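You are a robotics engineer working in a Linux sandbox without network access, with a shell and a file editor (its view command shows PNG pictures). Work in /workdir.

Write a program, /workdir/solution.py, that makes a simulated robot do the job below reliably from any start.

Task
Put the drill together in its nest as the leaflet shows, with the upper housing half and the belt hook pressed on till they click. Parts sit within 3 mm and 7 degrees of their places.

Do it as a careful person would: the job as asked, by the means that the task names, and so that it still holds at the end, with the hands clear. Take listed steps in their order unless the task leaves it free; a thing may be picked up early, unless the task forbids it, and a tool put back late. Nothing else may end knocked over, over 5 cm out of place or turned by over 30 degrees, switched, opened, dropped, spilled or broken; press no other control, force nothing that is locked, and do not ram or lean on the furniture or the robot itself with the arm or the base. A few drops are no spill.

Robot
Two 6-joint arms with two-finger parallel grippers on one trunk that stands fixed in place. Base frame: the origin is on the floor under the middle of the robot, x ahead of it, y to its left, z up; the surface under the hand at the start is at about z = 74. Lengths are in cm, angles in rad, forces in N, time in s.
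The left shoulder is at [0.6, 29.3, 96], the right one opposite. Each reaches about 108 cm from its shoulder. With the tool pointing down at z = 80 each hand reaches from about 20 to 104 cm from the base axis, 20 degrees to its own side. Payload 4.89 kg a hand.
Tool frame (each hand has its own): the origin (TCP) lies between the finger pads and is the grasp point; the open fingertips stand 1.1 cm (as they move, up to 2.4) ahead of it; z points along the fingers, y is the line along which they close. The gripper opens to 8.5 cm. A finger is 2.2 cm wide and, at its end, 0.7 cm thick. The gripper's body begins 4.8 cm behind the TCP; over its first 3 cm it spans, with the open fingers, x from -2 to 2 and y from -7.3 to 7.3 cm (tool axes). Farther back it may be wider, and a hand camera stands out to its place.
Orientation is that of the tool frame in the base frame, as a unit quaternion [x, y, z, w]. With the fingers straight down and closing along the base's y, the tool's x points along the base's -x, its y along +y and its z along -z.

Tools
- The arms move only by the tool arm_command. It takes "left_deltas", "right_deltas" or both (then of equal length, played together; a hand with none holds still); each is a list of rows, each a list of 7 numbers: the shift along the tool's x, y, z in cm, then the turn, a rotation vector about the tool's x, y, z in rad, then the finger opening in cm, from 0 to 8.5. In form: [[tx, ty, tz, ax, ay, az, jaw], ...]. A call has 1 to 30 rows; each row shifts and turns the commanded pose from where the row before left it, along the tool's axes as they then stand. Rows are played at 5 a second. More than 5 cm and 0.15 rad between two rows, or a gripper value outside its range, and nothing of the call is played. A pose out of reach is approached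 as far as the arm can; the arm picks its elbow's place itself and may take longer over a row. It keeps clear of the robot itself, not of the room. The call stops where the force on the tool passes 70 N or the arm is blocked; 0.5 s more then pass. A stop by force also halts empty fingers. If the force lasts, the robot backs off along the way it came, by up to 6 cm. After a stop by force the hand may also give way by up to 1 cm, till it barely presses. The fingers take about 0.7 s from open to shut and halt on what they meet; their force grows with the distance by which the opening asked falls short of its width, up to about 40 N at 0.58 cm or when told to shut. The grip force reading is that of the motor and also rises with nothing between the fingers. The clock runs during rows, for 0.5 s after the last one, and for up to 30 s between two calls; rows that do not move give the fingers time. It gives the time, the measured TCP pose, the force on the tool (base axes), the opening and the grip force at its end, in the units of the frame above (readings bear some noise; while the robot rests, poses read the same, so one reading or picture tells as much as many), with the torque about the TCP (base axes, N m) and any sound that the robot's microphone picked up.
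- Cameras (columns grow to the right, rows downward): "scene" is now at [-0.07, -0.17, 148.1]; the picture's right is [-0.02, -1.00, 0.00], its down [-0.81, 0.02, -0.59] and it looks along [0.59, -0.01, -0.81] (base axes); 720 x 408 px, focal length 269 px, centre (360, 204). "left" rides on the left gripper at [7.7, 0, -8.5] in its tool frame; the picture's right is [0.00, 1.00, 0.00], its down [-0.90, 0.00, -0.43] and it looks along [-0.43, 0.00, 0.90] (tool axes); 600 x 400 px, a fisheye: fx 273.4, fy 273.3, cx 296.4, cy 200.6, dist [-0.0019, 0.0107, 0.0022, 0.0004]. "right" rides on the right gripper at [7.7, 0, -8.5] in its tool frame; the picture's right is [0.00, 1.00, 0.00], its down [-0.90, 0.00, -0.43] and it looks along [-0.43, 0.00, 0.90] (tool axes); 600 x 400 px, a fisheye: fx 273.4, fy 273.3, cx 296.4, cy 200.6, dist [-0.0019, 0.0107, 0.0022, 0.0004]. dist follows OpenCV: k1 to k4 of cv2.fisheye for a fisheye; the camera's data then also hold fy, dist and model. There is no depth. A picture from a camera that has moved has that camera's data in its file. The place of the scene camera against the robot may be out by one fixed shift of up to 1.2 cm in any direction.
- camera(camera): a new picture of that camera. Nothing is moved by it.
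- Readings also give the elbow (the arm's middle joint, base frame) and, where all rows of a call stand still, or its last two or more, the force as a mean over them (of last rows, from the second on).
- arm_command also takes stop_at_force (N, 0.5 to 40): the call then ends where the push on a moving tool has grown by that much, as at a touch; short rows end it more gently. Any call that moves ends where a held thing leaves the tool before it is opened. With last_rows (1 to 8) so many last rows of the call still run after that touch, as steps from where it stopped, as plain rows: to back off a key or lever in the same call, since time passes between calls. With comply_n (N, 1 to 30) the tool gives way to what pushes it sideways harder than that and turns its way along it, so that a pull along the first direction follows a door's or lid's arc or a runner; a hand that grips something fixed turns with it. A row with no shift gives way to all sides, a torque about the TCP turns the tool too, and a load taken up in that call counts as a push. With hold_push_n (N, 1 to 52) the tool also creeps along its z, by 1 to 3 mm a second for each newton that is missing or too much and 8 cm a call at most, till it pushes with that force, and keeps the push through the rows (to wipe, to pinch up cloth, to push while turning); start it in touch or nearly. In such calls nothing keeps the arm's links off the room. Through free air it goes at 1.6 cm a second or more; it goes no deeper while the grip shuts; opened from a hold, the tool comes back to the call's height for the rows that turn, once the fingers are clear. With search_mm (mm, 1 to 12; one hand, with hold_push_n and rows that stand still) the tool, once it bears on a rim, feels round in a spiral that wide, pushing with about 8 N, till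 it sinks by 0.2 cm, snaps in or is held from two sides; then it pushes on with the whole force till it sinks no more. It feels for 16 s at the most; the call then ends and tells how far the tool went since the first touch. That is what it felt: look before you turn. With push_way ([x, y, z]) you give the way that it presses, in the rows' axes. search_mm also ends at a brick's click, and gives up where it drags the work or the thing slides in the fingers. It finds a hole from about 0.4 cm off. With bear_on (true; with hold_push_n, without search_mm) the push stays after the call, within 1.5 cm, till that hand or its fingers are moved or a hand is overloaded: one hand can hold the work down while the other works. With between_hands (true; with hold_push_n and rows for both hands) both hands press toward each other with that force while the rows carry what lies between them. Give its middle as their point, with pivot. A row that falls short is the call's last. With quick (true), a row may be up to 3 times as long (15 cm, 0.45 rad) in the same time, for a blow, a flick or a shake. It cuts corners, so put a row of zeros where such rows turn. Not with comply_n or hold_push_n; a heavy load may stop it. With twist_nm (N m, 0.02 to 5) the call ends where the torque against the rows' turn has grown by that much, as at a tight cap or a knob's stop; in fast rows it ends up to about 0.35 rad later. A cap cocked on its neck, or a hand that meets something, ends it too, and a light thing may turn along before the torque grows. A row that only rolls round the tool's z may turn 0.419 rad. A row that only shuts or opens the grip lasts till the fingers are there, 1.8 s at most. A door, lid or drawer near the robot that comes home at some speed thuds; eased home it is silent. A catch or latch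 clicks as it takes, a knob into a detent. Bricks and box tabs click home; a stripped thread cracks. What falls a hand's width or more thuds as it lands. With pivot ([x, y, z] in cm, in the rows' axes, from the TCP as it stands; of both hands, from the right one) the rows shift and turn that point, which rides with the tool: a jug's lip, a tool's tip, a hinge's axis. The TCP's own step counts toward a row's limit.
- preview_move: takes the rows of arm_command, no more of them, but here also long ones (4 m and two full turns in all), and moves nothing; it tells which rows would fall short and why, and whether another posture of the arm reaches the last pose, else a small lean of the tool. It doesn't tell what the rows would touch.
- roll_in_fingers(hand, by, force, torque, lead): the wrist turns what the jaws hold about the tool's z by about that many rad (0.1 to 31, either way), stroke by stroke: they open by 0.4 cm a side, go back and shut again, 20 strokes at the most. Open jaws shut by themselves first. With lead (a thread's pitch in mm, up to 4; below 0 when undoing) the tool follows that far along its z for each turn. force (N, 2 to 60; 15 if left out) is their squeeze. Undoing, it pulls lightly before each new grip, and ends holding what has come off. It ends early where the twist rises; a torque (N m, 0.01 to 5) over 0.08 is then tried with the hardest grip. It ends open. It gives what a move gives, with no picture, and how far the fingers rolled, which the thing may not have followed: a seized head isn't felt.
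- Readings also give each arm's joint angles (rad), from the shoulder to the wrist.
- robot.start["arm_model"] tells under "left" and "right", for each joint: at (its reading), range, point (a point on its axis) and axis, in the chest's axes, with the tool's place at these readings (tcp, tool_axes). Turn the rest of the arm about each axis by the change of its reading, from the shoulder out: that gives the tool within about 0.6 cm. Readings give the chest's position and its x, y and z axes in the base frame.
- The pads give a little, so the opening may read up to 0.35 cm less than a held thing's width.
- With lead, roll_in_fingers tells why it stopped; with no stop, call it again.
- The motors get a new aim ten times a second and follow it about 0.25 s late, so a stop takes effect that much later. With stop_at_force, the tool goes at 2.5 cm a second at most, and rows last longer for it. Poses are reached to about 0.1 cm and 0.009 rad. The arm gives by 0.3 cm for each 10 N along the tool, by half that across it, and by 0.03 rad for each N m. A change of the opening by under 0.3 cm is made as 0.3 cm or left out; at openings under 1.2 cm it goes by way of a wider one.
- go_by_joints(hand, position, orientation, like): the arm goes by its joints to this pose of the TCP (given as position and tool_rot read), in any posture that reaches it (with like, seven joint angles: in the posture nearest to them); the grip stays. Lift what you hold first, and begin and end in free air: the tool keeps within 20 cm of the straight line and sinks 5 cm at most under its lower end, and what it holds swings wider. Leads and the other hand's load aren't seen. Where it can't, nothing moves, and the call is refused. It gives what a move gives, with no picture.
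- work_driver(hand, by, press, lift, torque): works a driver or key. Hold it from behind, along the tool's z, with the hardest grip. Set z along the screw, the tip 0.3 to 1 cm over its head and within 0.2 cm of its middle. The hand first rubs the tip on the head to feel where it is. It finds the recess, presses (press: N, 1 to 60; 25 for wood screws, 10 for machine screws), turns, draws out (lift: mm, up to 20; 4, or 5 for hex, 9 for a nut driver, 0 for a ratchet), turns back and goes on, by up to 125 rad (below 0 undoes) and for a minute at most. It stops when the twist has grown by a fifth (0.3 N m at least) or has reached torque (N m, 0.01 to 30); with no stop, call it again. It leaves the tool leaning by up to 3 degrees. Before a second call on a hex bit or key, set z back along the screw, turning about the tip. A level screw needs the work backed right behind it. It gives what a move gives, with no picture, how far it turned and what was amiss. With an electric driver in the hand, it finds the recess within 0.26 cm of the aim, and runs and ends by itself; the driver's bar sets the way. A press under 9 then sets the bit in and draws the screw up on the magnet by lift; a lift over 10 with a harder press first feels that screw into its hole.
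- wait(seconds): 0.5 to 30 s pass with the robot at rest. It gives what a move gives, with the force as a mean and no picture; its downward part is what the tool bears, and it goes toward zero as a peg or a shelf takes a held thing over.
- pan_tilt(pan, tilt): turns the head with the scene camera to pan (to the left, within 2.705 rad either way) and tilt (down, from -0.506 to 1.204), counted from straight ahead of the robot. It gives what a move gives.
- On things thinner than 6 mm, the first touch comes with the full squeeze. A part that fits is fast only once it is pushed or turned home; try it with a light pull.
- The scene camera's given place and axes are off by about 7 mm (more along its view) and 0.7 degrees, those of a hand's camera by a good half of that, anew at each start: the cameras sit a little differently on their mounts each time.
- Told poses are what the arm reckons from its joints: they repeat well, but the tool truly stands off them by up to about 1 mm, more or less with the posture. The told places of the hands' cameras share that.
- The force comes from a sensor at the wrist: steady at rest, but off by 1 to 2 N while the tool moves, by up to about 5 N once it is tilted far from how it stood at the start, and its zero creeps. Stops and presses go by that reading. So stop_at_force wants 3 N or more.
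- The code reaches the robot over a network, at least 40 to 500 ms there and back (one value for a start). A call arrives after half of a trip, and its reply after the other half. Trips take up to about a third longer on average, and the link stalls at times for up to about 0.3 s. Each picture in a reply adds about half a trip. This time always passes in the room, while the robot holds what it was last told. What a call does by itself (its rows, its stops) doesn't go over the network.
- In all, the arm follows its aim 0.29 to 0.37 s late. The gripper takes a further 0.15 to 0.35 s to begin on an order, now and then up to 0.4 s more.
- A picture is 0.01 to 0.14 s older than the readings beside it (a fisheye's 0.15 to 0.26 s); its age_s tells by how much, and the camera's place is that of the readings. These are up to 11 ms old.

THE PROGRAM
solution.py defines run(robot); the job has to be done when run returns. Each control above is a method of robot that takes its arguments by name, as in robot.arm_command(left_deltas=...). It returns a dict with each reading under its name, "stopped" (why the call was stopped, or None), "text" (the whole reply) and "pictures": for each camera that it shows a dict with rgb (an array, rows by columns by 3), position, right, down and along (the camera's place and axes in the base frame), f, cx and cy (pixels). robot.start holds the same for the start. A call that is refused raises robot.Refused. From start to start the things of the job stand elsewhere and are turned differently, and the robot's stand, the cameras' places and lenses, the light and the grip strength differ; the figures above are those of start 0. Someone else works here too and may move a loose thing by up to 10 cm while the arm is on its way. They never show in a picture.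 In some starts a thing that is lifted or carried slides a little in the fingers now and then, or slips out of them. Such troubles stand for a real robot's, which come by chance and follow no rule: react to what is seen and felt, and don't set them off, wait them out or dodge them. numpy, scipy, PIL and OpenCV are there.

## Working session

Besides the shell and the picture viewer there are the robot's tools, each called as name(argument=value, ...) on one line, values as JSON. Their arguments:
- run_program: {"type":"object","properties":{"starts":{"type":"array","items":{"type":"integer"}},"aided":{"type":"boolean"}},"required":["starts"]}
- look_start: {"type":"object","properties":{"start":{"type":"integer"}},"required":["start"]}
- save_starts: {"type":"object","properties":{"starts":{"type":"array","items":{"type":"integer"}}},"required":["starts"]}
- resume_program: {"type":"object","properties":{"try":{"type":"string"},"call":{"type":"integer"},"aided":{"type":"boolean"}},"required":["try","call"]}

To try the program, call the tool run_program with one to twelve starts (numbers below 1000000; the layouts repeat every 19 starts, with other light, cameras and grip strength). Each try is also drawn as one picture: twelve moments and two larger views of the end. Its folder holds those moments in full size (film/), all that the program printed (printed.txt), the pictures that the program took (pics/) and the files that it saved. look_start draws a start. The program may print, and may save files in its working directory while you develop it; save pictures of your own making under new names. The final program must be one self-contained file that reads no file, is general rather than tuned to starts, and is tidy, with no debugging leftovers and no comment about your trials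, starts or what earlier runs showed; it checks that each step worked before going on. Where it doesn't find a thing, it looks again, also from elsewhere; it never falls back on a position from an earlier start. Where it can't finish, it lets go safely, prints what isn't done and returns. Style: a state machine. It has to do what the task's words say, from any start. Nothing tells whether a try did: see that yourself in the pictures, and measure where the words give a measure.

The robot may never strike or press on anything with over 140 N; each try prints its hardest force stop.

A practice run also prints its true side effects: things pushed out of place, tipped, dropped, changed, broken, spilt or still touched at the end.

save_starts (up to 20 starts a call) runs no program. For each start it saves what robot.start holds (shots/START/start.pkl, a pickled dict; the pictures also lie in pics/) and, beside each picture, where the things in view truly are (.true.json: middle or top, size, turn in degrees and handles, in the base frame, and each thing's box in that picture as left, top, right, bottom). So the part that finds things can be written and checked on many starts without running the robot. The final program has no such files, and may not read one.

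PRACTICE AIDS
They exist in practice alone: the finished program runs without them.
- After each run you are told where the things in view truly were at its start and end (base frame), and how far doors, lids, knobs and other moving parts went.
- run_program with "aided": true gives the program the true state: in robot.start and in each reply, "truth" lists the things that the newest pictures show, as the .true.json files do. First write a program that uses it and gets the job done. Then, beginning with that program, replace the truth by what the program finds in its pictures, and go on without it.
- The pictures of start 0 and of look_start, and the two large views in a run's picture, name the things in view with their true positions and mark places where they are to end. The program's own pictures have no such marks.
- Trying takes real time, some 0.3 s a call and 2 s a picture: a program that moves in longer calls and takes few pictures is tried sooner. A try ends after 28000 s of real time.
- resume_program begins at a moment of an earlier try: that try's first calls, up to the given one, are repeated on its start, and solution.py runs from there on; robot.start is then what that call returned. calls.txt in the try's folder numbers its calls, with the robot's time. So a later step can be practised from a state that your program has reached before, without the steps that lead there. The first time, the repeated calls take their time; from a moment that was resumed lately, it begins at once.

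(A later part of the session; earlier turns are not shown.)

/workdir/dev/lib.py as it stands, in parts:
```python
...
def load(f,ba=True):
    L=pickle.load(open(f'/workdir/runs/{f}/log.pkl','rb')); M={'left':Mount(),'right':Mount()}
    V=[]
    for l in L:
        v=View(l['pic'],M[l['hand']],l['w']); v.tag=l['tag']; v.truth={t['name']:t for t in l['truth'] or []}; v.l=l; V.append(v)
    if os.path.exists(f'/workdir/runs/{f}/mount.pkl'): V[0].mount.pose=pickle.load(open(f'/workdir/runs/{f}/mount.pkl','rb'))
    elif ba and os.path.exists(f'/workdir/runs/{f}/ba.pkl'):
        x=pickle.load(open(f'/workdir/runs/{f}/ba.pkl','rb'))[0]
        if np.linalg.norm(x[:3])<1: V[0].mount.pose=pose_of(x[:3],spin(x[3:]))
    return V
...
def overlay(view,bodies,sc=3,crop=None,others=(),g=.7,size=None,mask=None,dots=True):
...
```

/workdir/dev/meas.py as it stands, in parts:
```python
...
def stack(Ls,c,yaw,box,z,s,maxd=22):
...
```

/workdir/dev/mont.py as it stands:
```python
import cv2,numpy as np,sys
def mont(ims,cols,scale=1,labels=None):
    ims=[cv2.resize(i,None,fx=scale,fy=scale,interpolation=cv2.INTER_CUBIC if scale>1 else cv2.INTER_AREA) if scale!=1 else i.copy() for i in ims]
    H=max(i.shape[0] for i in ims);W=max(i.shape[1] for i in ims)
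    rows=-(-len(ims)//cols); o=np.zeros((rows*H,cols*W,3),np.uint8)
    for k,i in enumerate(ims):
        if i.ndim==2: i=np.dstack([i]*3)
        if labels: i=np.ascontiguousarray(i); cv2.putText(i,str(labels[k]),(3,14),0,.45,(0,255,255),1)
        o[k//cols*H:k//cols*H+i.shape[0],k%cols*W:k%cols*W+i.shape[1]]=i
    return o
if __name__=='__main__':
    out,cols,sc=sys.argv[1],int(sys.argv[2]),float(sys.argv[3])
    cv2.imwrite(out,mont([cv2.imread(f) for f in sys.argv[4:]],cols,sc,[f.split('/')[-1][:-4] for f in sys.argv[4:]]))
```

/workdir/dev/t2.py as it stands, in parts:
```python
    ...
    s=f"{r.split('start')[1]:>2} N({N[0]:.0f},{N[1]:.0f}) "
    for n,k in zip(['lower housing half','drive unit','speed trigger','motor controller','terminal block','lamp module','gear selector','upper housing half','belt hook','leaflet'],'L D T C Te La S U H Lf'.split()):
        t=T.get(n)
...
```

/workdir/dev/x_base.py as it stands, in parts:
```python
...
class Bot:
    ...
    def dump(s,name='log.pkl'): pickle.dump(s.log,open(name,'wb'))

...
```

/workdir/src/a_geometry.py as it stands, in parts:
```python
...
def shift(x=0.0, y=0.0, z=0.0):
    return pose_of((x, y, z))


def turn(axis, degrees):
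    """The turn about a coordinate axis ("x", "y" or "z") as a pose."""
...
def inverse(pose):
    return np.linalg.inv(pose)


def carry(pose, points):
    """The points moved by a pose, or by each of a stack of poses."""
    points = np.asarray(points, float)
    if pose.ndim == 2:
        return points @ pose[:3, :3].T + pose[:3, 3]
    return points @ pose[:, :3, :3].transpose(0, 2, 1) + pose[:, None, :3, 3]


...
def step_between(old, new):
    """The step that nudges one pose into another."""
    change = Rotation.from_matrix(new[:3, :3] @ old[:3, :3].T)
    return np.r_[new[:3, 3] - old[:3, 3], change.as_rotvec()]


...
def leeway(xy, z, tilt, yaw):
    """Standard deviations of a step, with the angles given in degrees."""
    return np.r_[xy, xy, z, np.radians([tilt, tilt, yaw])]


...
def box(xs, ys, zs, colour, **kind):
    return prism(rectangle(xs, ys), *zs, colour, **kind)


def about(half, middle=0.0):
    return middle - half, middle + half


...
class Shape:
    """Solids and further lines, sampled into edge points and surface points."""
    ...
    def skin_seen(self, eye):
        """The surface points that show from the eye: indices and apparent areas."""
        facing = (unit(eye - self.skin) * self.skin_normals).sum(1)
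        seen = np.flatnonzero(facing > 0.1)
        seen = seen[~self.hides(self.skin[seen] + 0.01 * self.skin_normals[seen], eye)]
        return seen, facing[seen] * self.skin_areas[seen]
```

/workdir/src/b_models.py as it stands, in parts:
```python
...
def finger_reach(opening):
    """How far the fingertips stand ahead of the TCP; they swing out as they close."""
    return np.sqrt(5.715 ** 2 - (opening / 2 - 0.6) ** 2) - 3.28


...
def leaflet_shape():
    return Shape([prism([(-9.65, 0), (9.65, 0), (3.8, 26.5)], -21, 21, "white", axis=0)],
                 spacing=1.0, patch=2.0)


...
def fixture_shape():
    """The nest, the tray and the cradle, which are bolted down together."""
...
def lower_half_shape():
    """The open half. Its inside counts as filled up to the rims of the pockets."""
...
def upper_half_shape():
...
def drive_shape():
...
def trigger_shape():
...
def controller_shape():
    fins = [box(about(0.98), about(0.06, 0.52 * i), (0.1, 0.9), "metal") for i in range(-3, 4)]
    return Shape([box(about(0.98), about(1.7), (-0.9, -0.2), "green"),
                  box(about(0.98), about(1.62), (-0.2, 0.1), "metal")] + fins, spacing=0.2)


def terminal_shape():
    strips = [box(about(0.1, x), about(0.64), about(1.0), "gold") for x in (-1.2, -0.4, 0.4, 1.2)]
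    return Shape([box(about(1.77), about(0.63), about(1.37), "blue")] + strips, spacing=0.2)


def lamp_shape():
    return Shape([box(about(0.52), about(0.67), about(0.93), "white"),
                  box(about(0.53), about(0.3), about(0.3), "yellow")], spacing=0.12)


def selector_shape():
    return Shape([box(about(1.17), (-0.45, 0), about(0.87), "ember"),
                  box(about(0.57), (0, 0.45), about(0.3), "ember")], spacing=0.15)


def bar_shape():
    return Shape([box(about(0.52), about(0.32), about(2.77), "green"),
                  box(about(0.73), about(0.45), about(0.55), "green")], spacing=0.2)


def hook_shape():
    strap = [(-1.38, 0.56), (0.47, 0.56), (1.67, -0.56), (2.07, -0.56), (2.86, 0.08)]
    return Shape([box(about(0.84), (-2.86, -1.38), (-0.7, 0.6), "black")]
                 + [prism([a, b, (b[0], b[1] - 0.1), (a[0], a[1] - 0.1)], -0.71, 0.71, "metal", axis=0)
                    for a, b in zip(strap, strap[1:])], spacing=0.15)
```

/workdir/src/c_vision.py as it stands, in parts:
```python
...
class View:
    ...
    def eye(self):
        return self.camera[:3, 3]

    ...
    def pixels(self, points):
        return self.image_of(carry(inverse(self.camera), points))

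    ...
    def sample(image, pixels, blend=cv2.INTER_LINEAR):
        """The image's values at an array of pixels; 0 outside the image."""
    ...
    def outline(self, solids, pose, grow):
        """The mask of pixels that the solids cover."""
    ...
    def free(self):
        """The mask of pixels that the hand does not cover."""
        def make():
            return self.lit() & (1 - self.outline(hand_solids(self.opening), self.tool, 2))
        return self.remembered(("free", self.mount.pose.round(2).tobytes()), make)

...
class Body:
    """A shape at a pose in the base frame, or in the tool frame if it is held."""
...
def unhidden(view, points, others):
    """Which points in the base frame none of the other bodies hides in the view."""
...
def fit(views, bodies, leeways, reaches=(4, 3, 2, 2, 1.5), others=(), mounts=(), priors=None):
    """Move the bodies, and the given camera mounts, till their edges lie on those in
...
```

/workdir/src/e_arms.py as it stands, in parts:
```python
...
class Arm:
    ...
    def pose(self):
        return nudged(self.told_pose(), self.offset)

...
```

View /workdir/v/a.png

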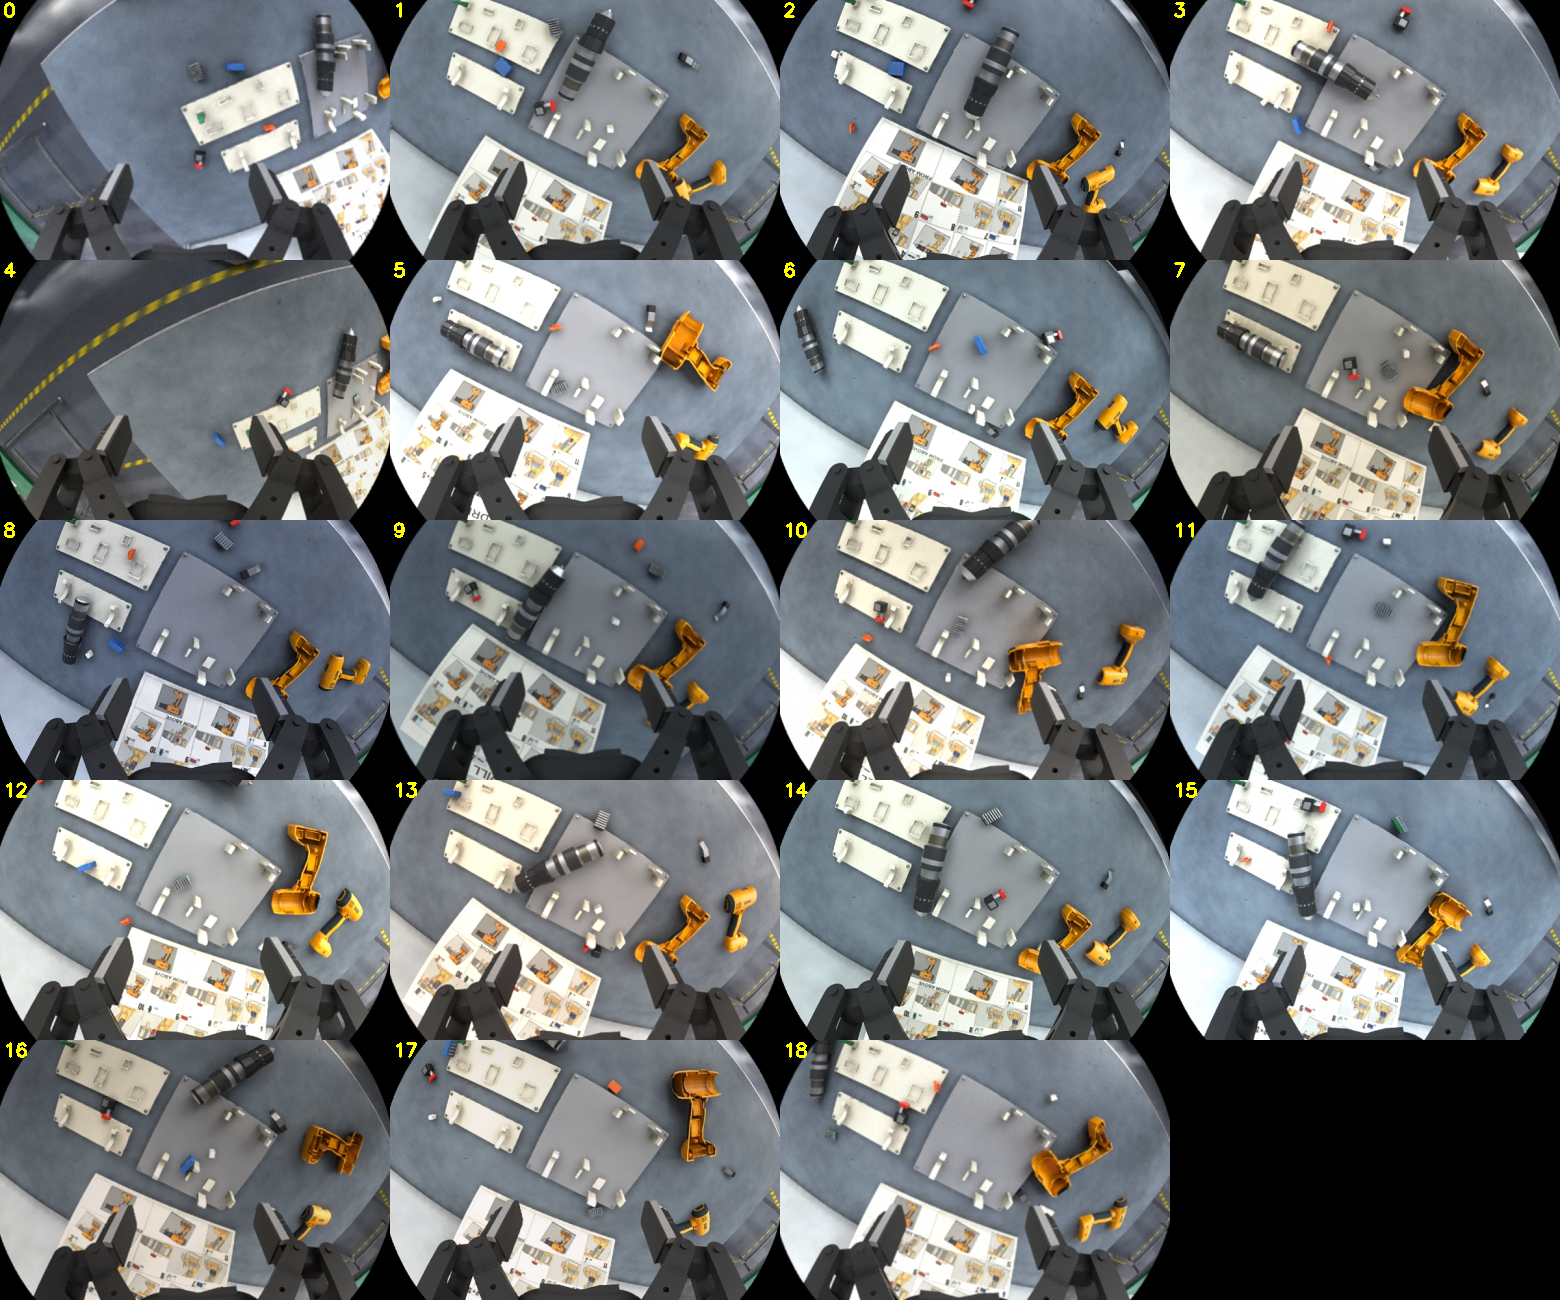

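```bash
cd /workdir; cat dev/m_fing.py | head -30; cat > dev/cal.py <<'E'
from lib import *
import time
FX=fixture_shape()
def fingers(opening):
    half,tip=opening/2,finger_reach(opening)
    return Shape([box(about(1.1), sorted((s*half, s*(half+0.66))), (tip-3.74, tip), "black") for s in (-1,1)],spacing=0.15)
runs=sorted(glob.glob('/workdir/runs/01[012]_start*'),key=lambda r:int(r.split('start')[1]))
for r in runs[int(sys.argv[1])::2]:
    t0=time.time()
    V=load(r.split('/')[-1]); T=V[-1].truth; b=T['reversing bar']['centre']
    out={}
    for h in ('right','left'):
        vs=[v for v in V if v.l['hand']==h and v.tag in('start','survey')]; m=vs[0].mount
        F=Body(FX,shift(b[0]+7.92,b[1]+41.48,74)@turn('z',-90))
        fit(vs,[F],[leeway(.15,.05,.05,.1)],(12,10,8,6,4,3,2,2,1.5),mounts=[m])
        vs=[v for v in V if v.l['hand']==h]
        fit(vs,[F],[leeway(.3,.2,.1,.2)],(4,3,2,2,1.5,1.5),mounts=[m])
        out[h]=(m.pose,F.pose)
        print(r[-8:],h,len(vs),m.pose[:3,3],np.degrees(step_between(np.eye(4),m.pose)[3:]),F.position-[b[0]+7.92,b[1]+41.48,74],round(time.time()-t0))
    pickle.dump(out,open(r+'/cal.pkl','wb'))
E
export OMP_NUM_THREADS=1 OPENBLAS_NUM_THREADS=1; (python dev/cal.py 0 > v/c0.txt &  python dev/cal.py 1 > v/c1.txt; wait); cat v/c0.txt v/c1.txt
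```

```text
from lib import *
V8=load('007_start8'); V0=load('006_start0'); V2=[v for v in load('005_start2') if v.tag!='leaf']
def mk(w):
  def make(t):
    S=[]
    for s in (-1,1):
        S+=[box(about(t['hx']),sorted((s*t['half'],s*(t['half']+t['th']))),(t['tip']-t['len'],t['tip']),'black')]
    return Shape(S+[type('x',(),{})] [:0]+[ (setattr(x,'shown',False) or x) for x in hand_solids(w) if len(x.corners) and x.corners[:,0].max()>1.2],spacing=.1,patch=3)
  return make
ims=[]
for V in (V8[:40:2],V0[::3],V2[::2]):
    b=Body(None,np.eye(4),held=True); w=V[0].opening
    print(w,finger_reach(w)); fitparams(mk(w),dict(hx=1.1,half=w/2,th=.7,tip=finger_reach(w),len=3.75),[(V,b,leeway(.1,.001,.01,.01),[])],mask=lambda v:v.lit(),reaches=(6,4,3,2,2,1.5))
    ims.append(overlay(V[3],[b],3,mask=V[3].lit(),g=.5)[600:,300:1500])
for v in V8:
    if v.tag=='self':
        w=v.l['w']=[u for u in V8 if u.tag=='grip'][[u for u in V8 if u.tag=='self'].index(v)+1].l['ow']; v.opening=w
        b=Body(None,np.eye(4),held=True); print(w,finger_reach(w))
        fitparams(mk(w),dict(hx=1.1,half=w/2,th=.7,tip=finger_reach(w),len=3.75),[([v],b,leeway(.001,.001,.01,.01),[])],mask=lambda v:v.lit(),reaches=(6,4,3,2,2,1.5),fixed=('hx',))
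        if 1<w<3: ims.append(overlay(v,[b],3,mask=v.lit(),g=.5)[600:,300:1500])
cv2.imwrite('v/a.png',mont(ims,2,.75))
0_start0 right 19 [ 0.19  -0.277 -0.017] [-0.107  0.083  0.513] [0.171 0.098 0.011] 1
0_start0 left 11 [ 0.669 -0.058  0.395] [-0.035 -0.386 -0.204] [ 0.248 -0.068  0.042] 2
1_start2 right 20 [ 0.282 -0.256  0.525] [-0.31  -0.394 -0.008] [-0.008  0.097  0.112] 1
1_start2 left 11 [ 0.165 -0.016 -0.472] [ 0.318 -0.217 -0.319] [ 0.158 -0.044 -0.052] 2
0_start4 right 17 [0.286 0.368 0.036] [ 0.204 -0.243 -0.002] [ 0.139 -0.111 -0.018] 1
0_start4 left 13 [ 0.054 -0.393 -0.286] [-0.308 -0.237  0.375] [-0.043  0.058 -0.002] 2
1_start6 right 22 [ 0.06  -0.175  0.245] [-0.195  0.11   0.172] [-0.068 -0.112  0.038] 1
1_start6 left 9 [ 0.364  0.039 -0.45 ] [ 0.375 -0.039 -0.026] [-0.028  0.159 -0.046] 2
1_start8 right 20 [0.08  0.25  0.348] [ 0.163 -0.036  0.148] [-0.047 -0.022  0.051] 1
1_start8 left 11 [0.146 0.264 0.027] [ 0.005  0.012 -0.025] [ 0.132  0.07  -0.   ] 2
_start10 right 20 [ 0.098 -0.173  0.135] [-0.23  -0.273 -0.285] [-0.006 -0.14   0.03 ] 1
_start10 left 11 [-0.549 -0.347  0.557] [-0.131  0.064 -0.073] [-0.043  0.122  0.081] 2
_start12 right 20 [-0.222  0.317  1.096] [-0.086 -0.162  0.085] [-0.029 -0.078  0.088] 1
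_start12 left 11 [0.11  0.147 1.03 ] [-0.334  0.271  0.129] [-0.062  0.115  0.103] 2
_start14 right 18 [-0.248  0.055  0.783] [-0.352  0.094 -0.069] [0.023 0.101 0.076] 1
_start14 left 13 [-0.08   0.358 -0.923] [-0.347  0.423  0.087] [ 0.17   0.039 -0.099] 2
_start16 right 20 [-0.155 -0.232  0.125] [0.269 0.163 0.602] [0.149 0.068 0.023] 1
_start16 left 11 [-0.237 -0.003 -0.082] [-0.306 -0.014 -0.094] [ 0.033 -0.144 -0.022] 2
_start18 right 20 [ 0.523 -0.233  0.389] [ 0.223  0.075 -0.391] [0.123 0.087 0.06 ] 1
_start18 left 11 [ 0.076 -0.137  0.024] [-0.057  0.069 -0.057] [ 0.133 -0.058  0.016] 2
1_start1 right 18 [ 0.038 -0.192 -0.27 ] [-0.139 -0.4   -0.039] [ 0.107  0.099 -0.034] 1
1_start1 left 13 [-0.147 -0.322  0.031] [-0.357 -0.058  0.325] [ 0.118 -0.073  0.014] 2
1_start3 right 20 [ 0.298 -0.241 -0.227] [-0.34  -0.065 -0.006] [-0.028 -0.03  -0.029] 1
1_start3 left 11 [0.277 0.045 0.386] [ 0.058 -0.447  0.005] [-0.034  0.131  0.044] 2
1_start5 right 20 [-0.043  0.247  0.091] [-0.02   0.192 -0.087] [ 0.179  0.032 -0.02 ] 1
1_start5 left 11 [ 0.079  0.354 -0.381] [-0.348  0.347  0.062] [ 0.095 -0.096 -0.064] 2
1_start7 right 16 [-0.113 -0.175  1.119] [-0.208 -0.097  0.268] [ 0.046 -0.019  0.147] 1
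1_start7 left 15 [ 0.451 -0.384 -0.168] [-0.346 -0.228 -0.396] [0.12  0.249 0.015] 2
1_start9 right 14 [-0.004  0.457 -0.096] [-0.151 -0.015 -0.283] [ 0.057 -0.051 -0.038] 1
1_start9 left 17 [-0.235 -0.039  0.484] [-0.305 -0.036  0.216] [0.107 0.111 0.064] 2
_start11 right 20 [-0.035  0.042  0.148] [ 0.135 -0.131 -0.221] [ 0.174 -0.01  -0.013] 1
_start11 left 11 [ 0.    -0.355 -0.492] [-0.182 -0.088  0.146] [ 0.047 -0.112 -0.029] 2
_start13 right 18 [ 0.06 -0.2   0.46] [ 0.168 -0.045 -0.545] [-0.04   0.031  0.066] 1
_start13 left 13 [-0.101  0.318 -0.185] [ 0.075 -0.092 -0.24 ] [ 0.152  0.069 -0.026] 2
_start15 right 20 [-0.08  -0.419  0.088] [-0.327  0.049  0.109] [0.047 0.15  0.009] 1
_start15 left 11 [0.259 0.05  0.184] [ 0.128 -0.045  0.458] [ 0.099 -0.115  0.018] 2
_start17 right 18 [0.175 0.019 0.3  ] [ 0.004 -0.471  0.032] [0.232 0.058 0.035] 1
_start17 left 13 [ 0.333 -0.014 -0.026] [0.134 0.056 0.064] [ 0.18  -0.057  0.006] 2
```

```bash
cd /workdir; python - <<'E'
s=open('dev/lib.py').read()
s=s.replace("    if os.path.exists(f'/workdir/runs/{f}/mount.pkl')","""    if os.path.exists(f'/workdir/runs/{f}/cal.pkl'):
        C=pickle.load(open(f'/workdir/runs/{f}/cal.pkl','rb'))
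        for h in M: M[h].pose=C[h][0]
        for v in V: v.F=C[v.l['hand']][1]
    elif os.path.exists(f'/workdir/runs/{f}/mount.pkl')""")
s+='''RUNS=[r.split('/')[-1] for r in sorted(glob.glob('/workdir/runs/01[012]_start*'),key=lambda r:int(r.split('start')[1]))]
'''
open('dev/lib.py','w').write(s)
E
cat > dev/t3.py <<'E'
from lib import *
FX=fixture_shape(); ims=[]
for r,k in ((RUNS[6],1),(RUNS[12],2),(RUNS[17],4),(RUNS[6],5)):
    V=load(r); v=[v for v in V if v.tag=='survey'][k]
    ims.append(overlay(v,[Body(FX,v.F)],1.5,g=1.3)[:480,:])
cv2.imwrite('v/a.png',mont(ims,2))
E
python dev/t3.py
```

```text
(no output)
```

View /workdir/v/a.png

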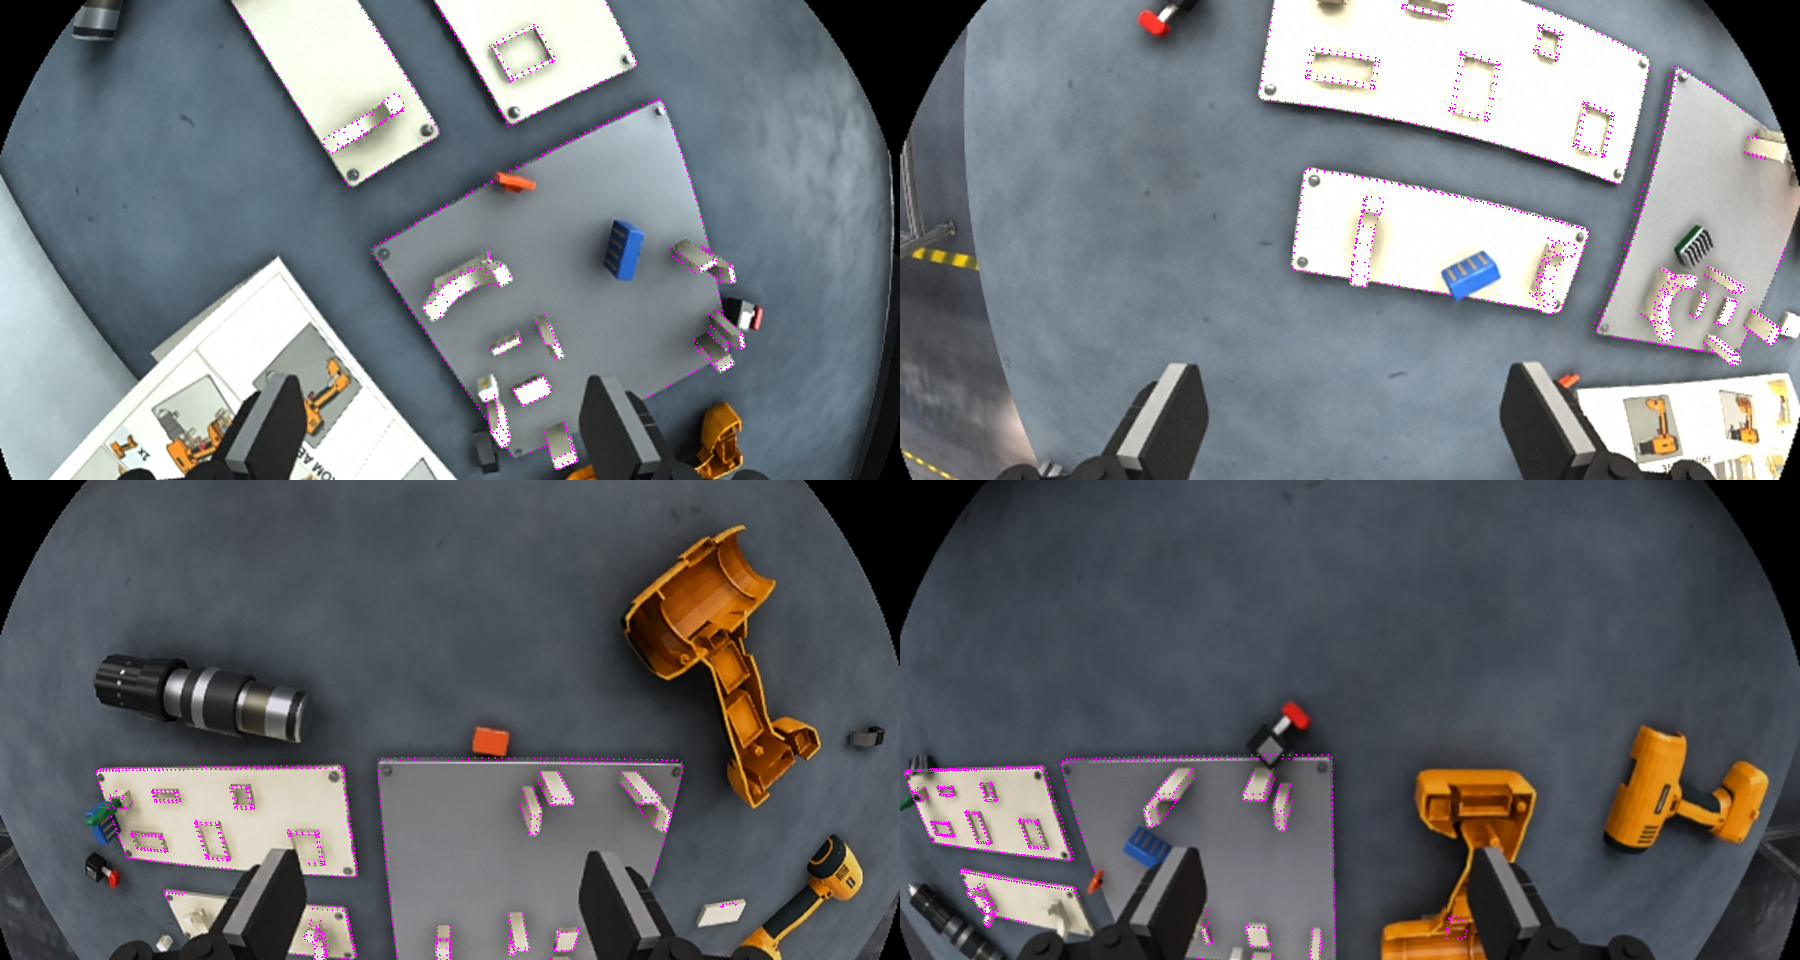

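```bash
cd /workdir; cat > dev/col.py <<'E'
from lib import *
FX=fixture_shape()
SH={'lower housing half':lower_half_shape(),'drive unit':drive_shape(),'speed trigger':trigger_shape(),'motor controller':controller_shape(),'terminal block':terminal_shape(),'lamp module':lamp_shape(),'gear selector':selector_shape(),'reversing bar':bar_shape(),'upper housing half':upper_half_shape(),'belt hook':hook_shape()}
rng=np.random.default_rng(0); D=[]
for r in RUNS[int(sys.argv[1])::2]:
    V=load(r); T=V[-1].truth; B={}
    for n,s in SH.items():
        t=T[n]; R=turn('z',t['yaw'])
        B[n]=Body(s,shift(*t['centre'])@R@shift(*-(s.low+s.high)/2),name=n)
    t=T['leaflet']; LF=Body(leaflet_shape(),shift(*t['centre'][:2],74)@turn('z',t['yaw']))
    for n,b in B.items():
        if T[n]['tilt']<=3: fit([v for v in V if v.tag==n],[b],[leeway(.15,.1,2,1)],(5,4,3,2,1.5))
    for k,v in enumerate(V):
        if v.tag=='start': continue
        F=Body(FX,v.F); allb=list(B.values())+[F,LF]
        # table reference
        g=np.stack(np.meshgrid(np.arange(32,96,1.),np.arange(-70,65,1.),[74.]),-1).reshape(-1,3)
        px=v.pixels(g); m=v.free().copy()
        for b in allb: m&=1-v.outline(b.shape.solids,b.pose,3)
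        ok=v.sample(m,px,cv2.INTER_NEAREST)>0
        if ok.sum()<30: continue
        c=v.sample(v.rgb,px[ok]).astype(float); ref=np.median(c,0)
        lit=v.rgb[v.free()>0].astype(float); med=np.median(lit,0)
        w=1/((g[ok]-v.eye)**2).sum(1)**1.5; i=rng.choice(len(c),150,p=w/w.sum())
        D.append((r,k,'table','table',ref,c[i],med))
        for b in allb[:-1]:
            if b is not F and (T[b.name]['tilt']>3 or v.tag not in(b.name,'survey') or np.linalg.norm(b.position-v.eye)>38 or np.linalg.norm(np.subtract(v.truth.get(b.name,T[b.name])['centre'],T[b.name]['centre']))>.3): continue
            s,a=b.shape.skin_seen(carry(inverse(b.pose),v.eye)); p=carry(b.pose,b.shape.skin[s]); px=v.pixels(p)
            ok=(v.sample(v.free(),px,cv2.INTER_NEAREST)>0)&unhidden(v,p,[o for o in allb if o is not b])
            for ci,col in enumerate(b.shape.colours):
                j=np.flatnonzero(ok&(b.shape.skin_colours[s]==ci))
                if len(j)>2:
                    j=rng.choice(j,40,p=a[j]/a[j].sum()); D.append((r,k,b.name or 'fix',col,ref,v.sample(v.rgb,px[j]).astype(float),med))
pickle.dump(D,open(f'v/col{sys.argv[1]}.pkl','wb'))
E
export OMP_NUM_THREADS=1 OPENBLAS_NUM_THREADS=1; time (python dev/col.py 0 &  python dev/col.py 1; wait)
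cat > dev/t3.py <<'E'
from lib import *
D=pickle.load(open('v/col0.pkl','rb'))+pickle.load(open('v/col1.pkl','rb'))
ref=np.array([d[4] for d in D if d[2]=='table']); med=np.array([d[6] for d in D if d[2]=='table'])
print('ref',np.percentile(ref,[0,5,50,95,100],axis=0).T); print('log med/ref',np.percentile(np.log(med/ref),[0,5,50,95,100],axis=0).T)
lr=np.log(ref+10); print('cast',np.percentile(np.c_[lr[:,0]-lr[:,1],lr[:,1]-lr[:,2]],[0,5,50,95,100],axis=0).T)
def feat(c,ref):
    f=np.log((c+10)/(ref+10)); return np.c_[f.mean(1),f[:,0]-f[:,1],f[:,1]-f[:,2]]
G={}
for d in D: G.setdefault((d[3],d[2].split()[-1] if 'hous' not in d[2] else d[2][:5]),[]).append(feat(d[5],d[4]))
np.set_printoptions(precision=2)
ims=[]
for k in sorted(G):
    f=np.vstack(G[k]); print(f'{k[0]:7}{k[1]:11}',len(f),*np.percentile(f,[5,25,50,75,95],axis=0).T)
    a=np.histogram2d(-f[:,2],f[:,1],70,[[-2,1],[-1,2]])[0]; b=np.histogram2d(-f[:,0],np.hypot(f[:,1],f[:,2]),70,[[-1.6,1.8],[0,2]])[0]
    im=np.hstack([np.sqrt(x/x.max()) for x in (a,b)]); im[46,:70]=np.maximum(im[46,:70],.2); im[:,23]=np.maximum(im[:,23],.2); im[:,70]=.5; im[33,70:]=np.maximum(im[33,70:],.2); im[-1]=.5; im[:,-1]=.5
    ims.append((im*255).astype(np.uint8))
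cv2.imwrite('v/a.png',mont(ims,5,2,[' '.join(k) for k in sorted(G)]))
E
python dev/t3.py
```

```text
ref [[ 69.   81.4 110.  139.4 167. ]
 [ 77.   91.  121.  152.6 173. ]
 [ 85.  100.4 131.  164.6 185. ]]
log med/ref [[-0.179 -0.049  0.021  0.207  0.421]
 [-0.186 -0.058  0.011  0.134  0.318]
 [-0.256 -0.083  0.     0.081  0.211]]
cast [[-0.157 -0.138 -0.079 -0.037  0.006]
 [-0.177 -0.14  -0.077 -0.023  0.012]]
black  hook        3120 [-1.22 -0.9  -0.83 -0.72 -0.43] [0.   0.04 0.06 0.08 0.11] [-0.    0.03  0.05  0.06  0.09]
black  trigger     2520 [-1.3  -0.96 -0.87 -0.71 -0.29] [0.01 0.04 0.07 0.08 0.11] [-0.01  0.02  0.05  0.07  0.16]
black  unit        2080 [-1.07 -0.87 -0.72 -0.51 -0.09] [0.03 0.06 0.07 0.08 0.1 ] [0.02 0.04 0.06 0.07 0.11]
blue   block       2360 [-0.65 -0.24 -0.11 -0.05  0.06] [-0.51 -0.45 -0.4  -0.28 -0.04] [-0.42 -0.39 -0.37 -0.31 -0.1 ]
cream  fix         21000 [-0.11  0.32  0.52  0.62  0.7 ] [0.07 0.09 0.1  0.11 0.13] [0.09 0.15 0.17 0.18 0.21]
dark   upper       2560 [-1.16 -0.87 -0.7  -0.58 -0.46] [-0.13 -0.07 -0.02  0.04  0.18] [-0.01  0.01  0.03  0.05  0.18]
ember  selector    2680 [-0.65 -0.34 -0.12  0.02  0.18] [0.52 0.68 0.81 0.93 1.05] [0.28 0.44 0.57 0.73 1.05]
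gold   block       1800 [-0.78 -0.58 -0.41 -0.21  0.14] [-0.24 -0.13 -0.03  0.09  0.21] [-0.31 -0.22 -0.11  0.07  0.32]
green  bar         2640 [-0.69 -0.5  -0.31 -0.16  0.1 ] [-0.77 -0.6  -0.42 -0.24 -0.04] [0.25 0.31 0.37 0.42 0.45]
green  controller  2480 [-1.14 -0.82 -0.62 -0.37  0.02] [-0.53 -0.37 -0.19 -0.06  0.03] [0.07 0.14 0.21 0.3  0.4 ]
metal  controller  2560 [-0.75 -0.42 -0.18  0.03  0.25] [0.01 0.04 0.06 0.07 0.08] [0.01 0.04 0.05 0.06 0.1 ]
metal  fix         19920 [-0.33 -0.13 -0.    0.14  0.41] [0.05 0.07 0.08 0.09 0.12] [0.04 0.06 0.09 0.12 0.16]
metal  hook        3120 [-0.43 -0.2  -0.09  0.09  0.69] [0.04 0.06 0.08 0.09 0.12] [0.04 0.06 0.07 0.08 0.11]
metal  trigger     2600 [-0.3  -0.02  0.07  0.29  0.54] [0.05 0.07 0.08 0.09 0.18] [0.04 0.06 0.07 0.08 0.1 ]
metal  unit        2080 [-0.6  -0.28 -0.06  0.15  0.65] [0.04 0.06 0.08 0.09 0.12] [0.03 0.06 0.08 0.13 0.19]
orange lower       3320 [-1.33 -0.88 -0.56 -0.19  0.17] [0.32 0.48 0.57 0.66 0.8 ] [0.59 1.12 1.57 1.96 2.44]
orange upper       2760 [-0.64 -0.24  0.04  0.21  0.44] [0.13 0.29 0.41 0.49 0.55] [0.46 0.85 1.14 1.51 2.19]
plate  fix         17560 [-0.25  0.08  0.17  0.25  0.39] [0.04 0.06 0.07 0.08 0.1 ] [0.03 0.05 0.06 0.07 0.1 ]
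red    trigger     2600 [-0.85 -0.47 -0.36 -0.21  0.05] [0.49 0.91 1.18 1.39 1.51] [0.05 0.11 0.17 0.21 0.26]
table  table       82350 [-0.33 -0.09 -0.02  0.04  0.14] [-0.02 -0.01  0.    0.01  0.04] [-0.02 -0.01  0.    0.01  0.03]
white  module      2920 [-0.08  0.38  0.57  0.66  0.78] [0.05 0.07 0.08 0.1  0.13] [0.05 0.07 0.09 0.11 0.16]
yellow module      2240 [-0.45 -0.03  0.2   0.36  0.56] [0.08 0.11 0.13 0.15 0.17] [0.13 0.22 0.33 0.48 0.71]
real	0m10.616s
user	0m20.032s
sys	0m0.452s
```

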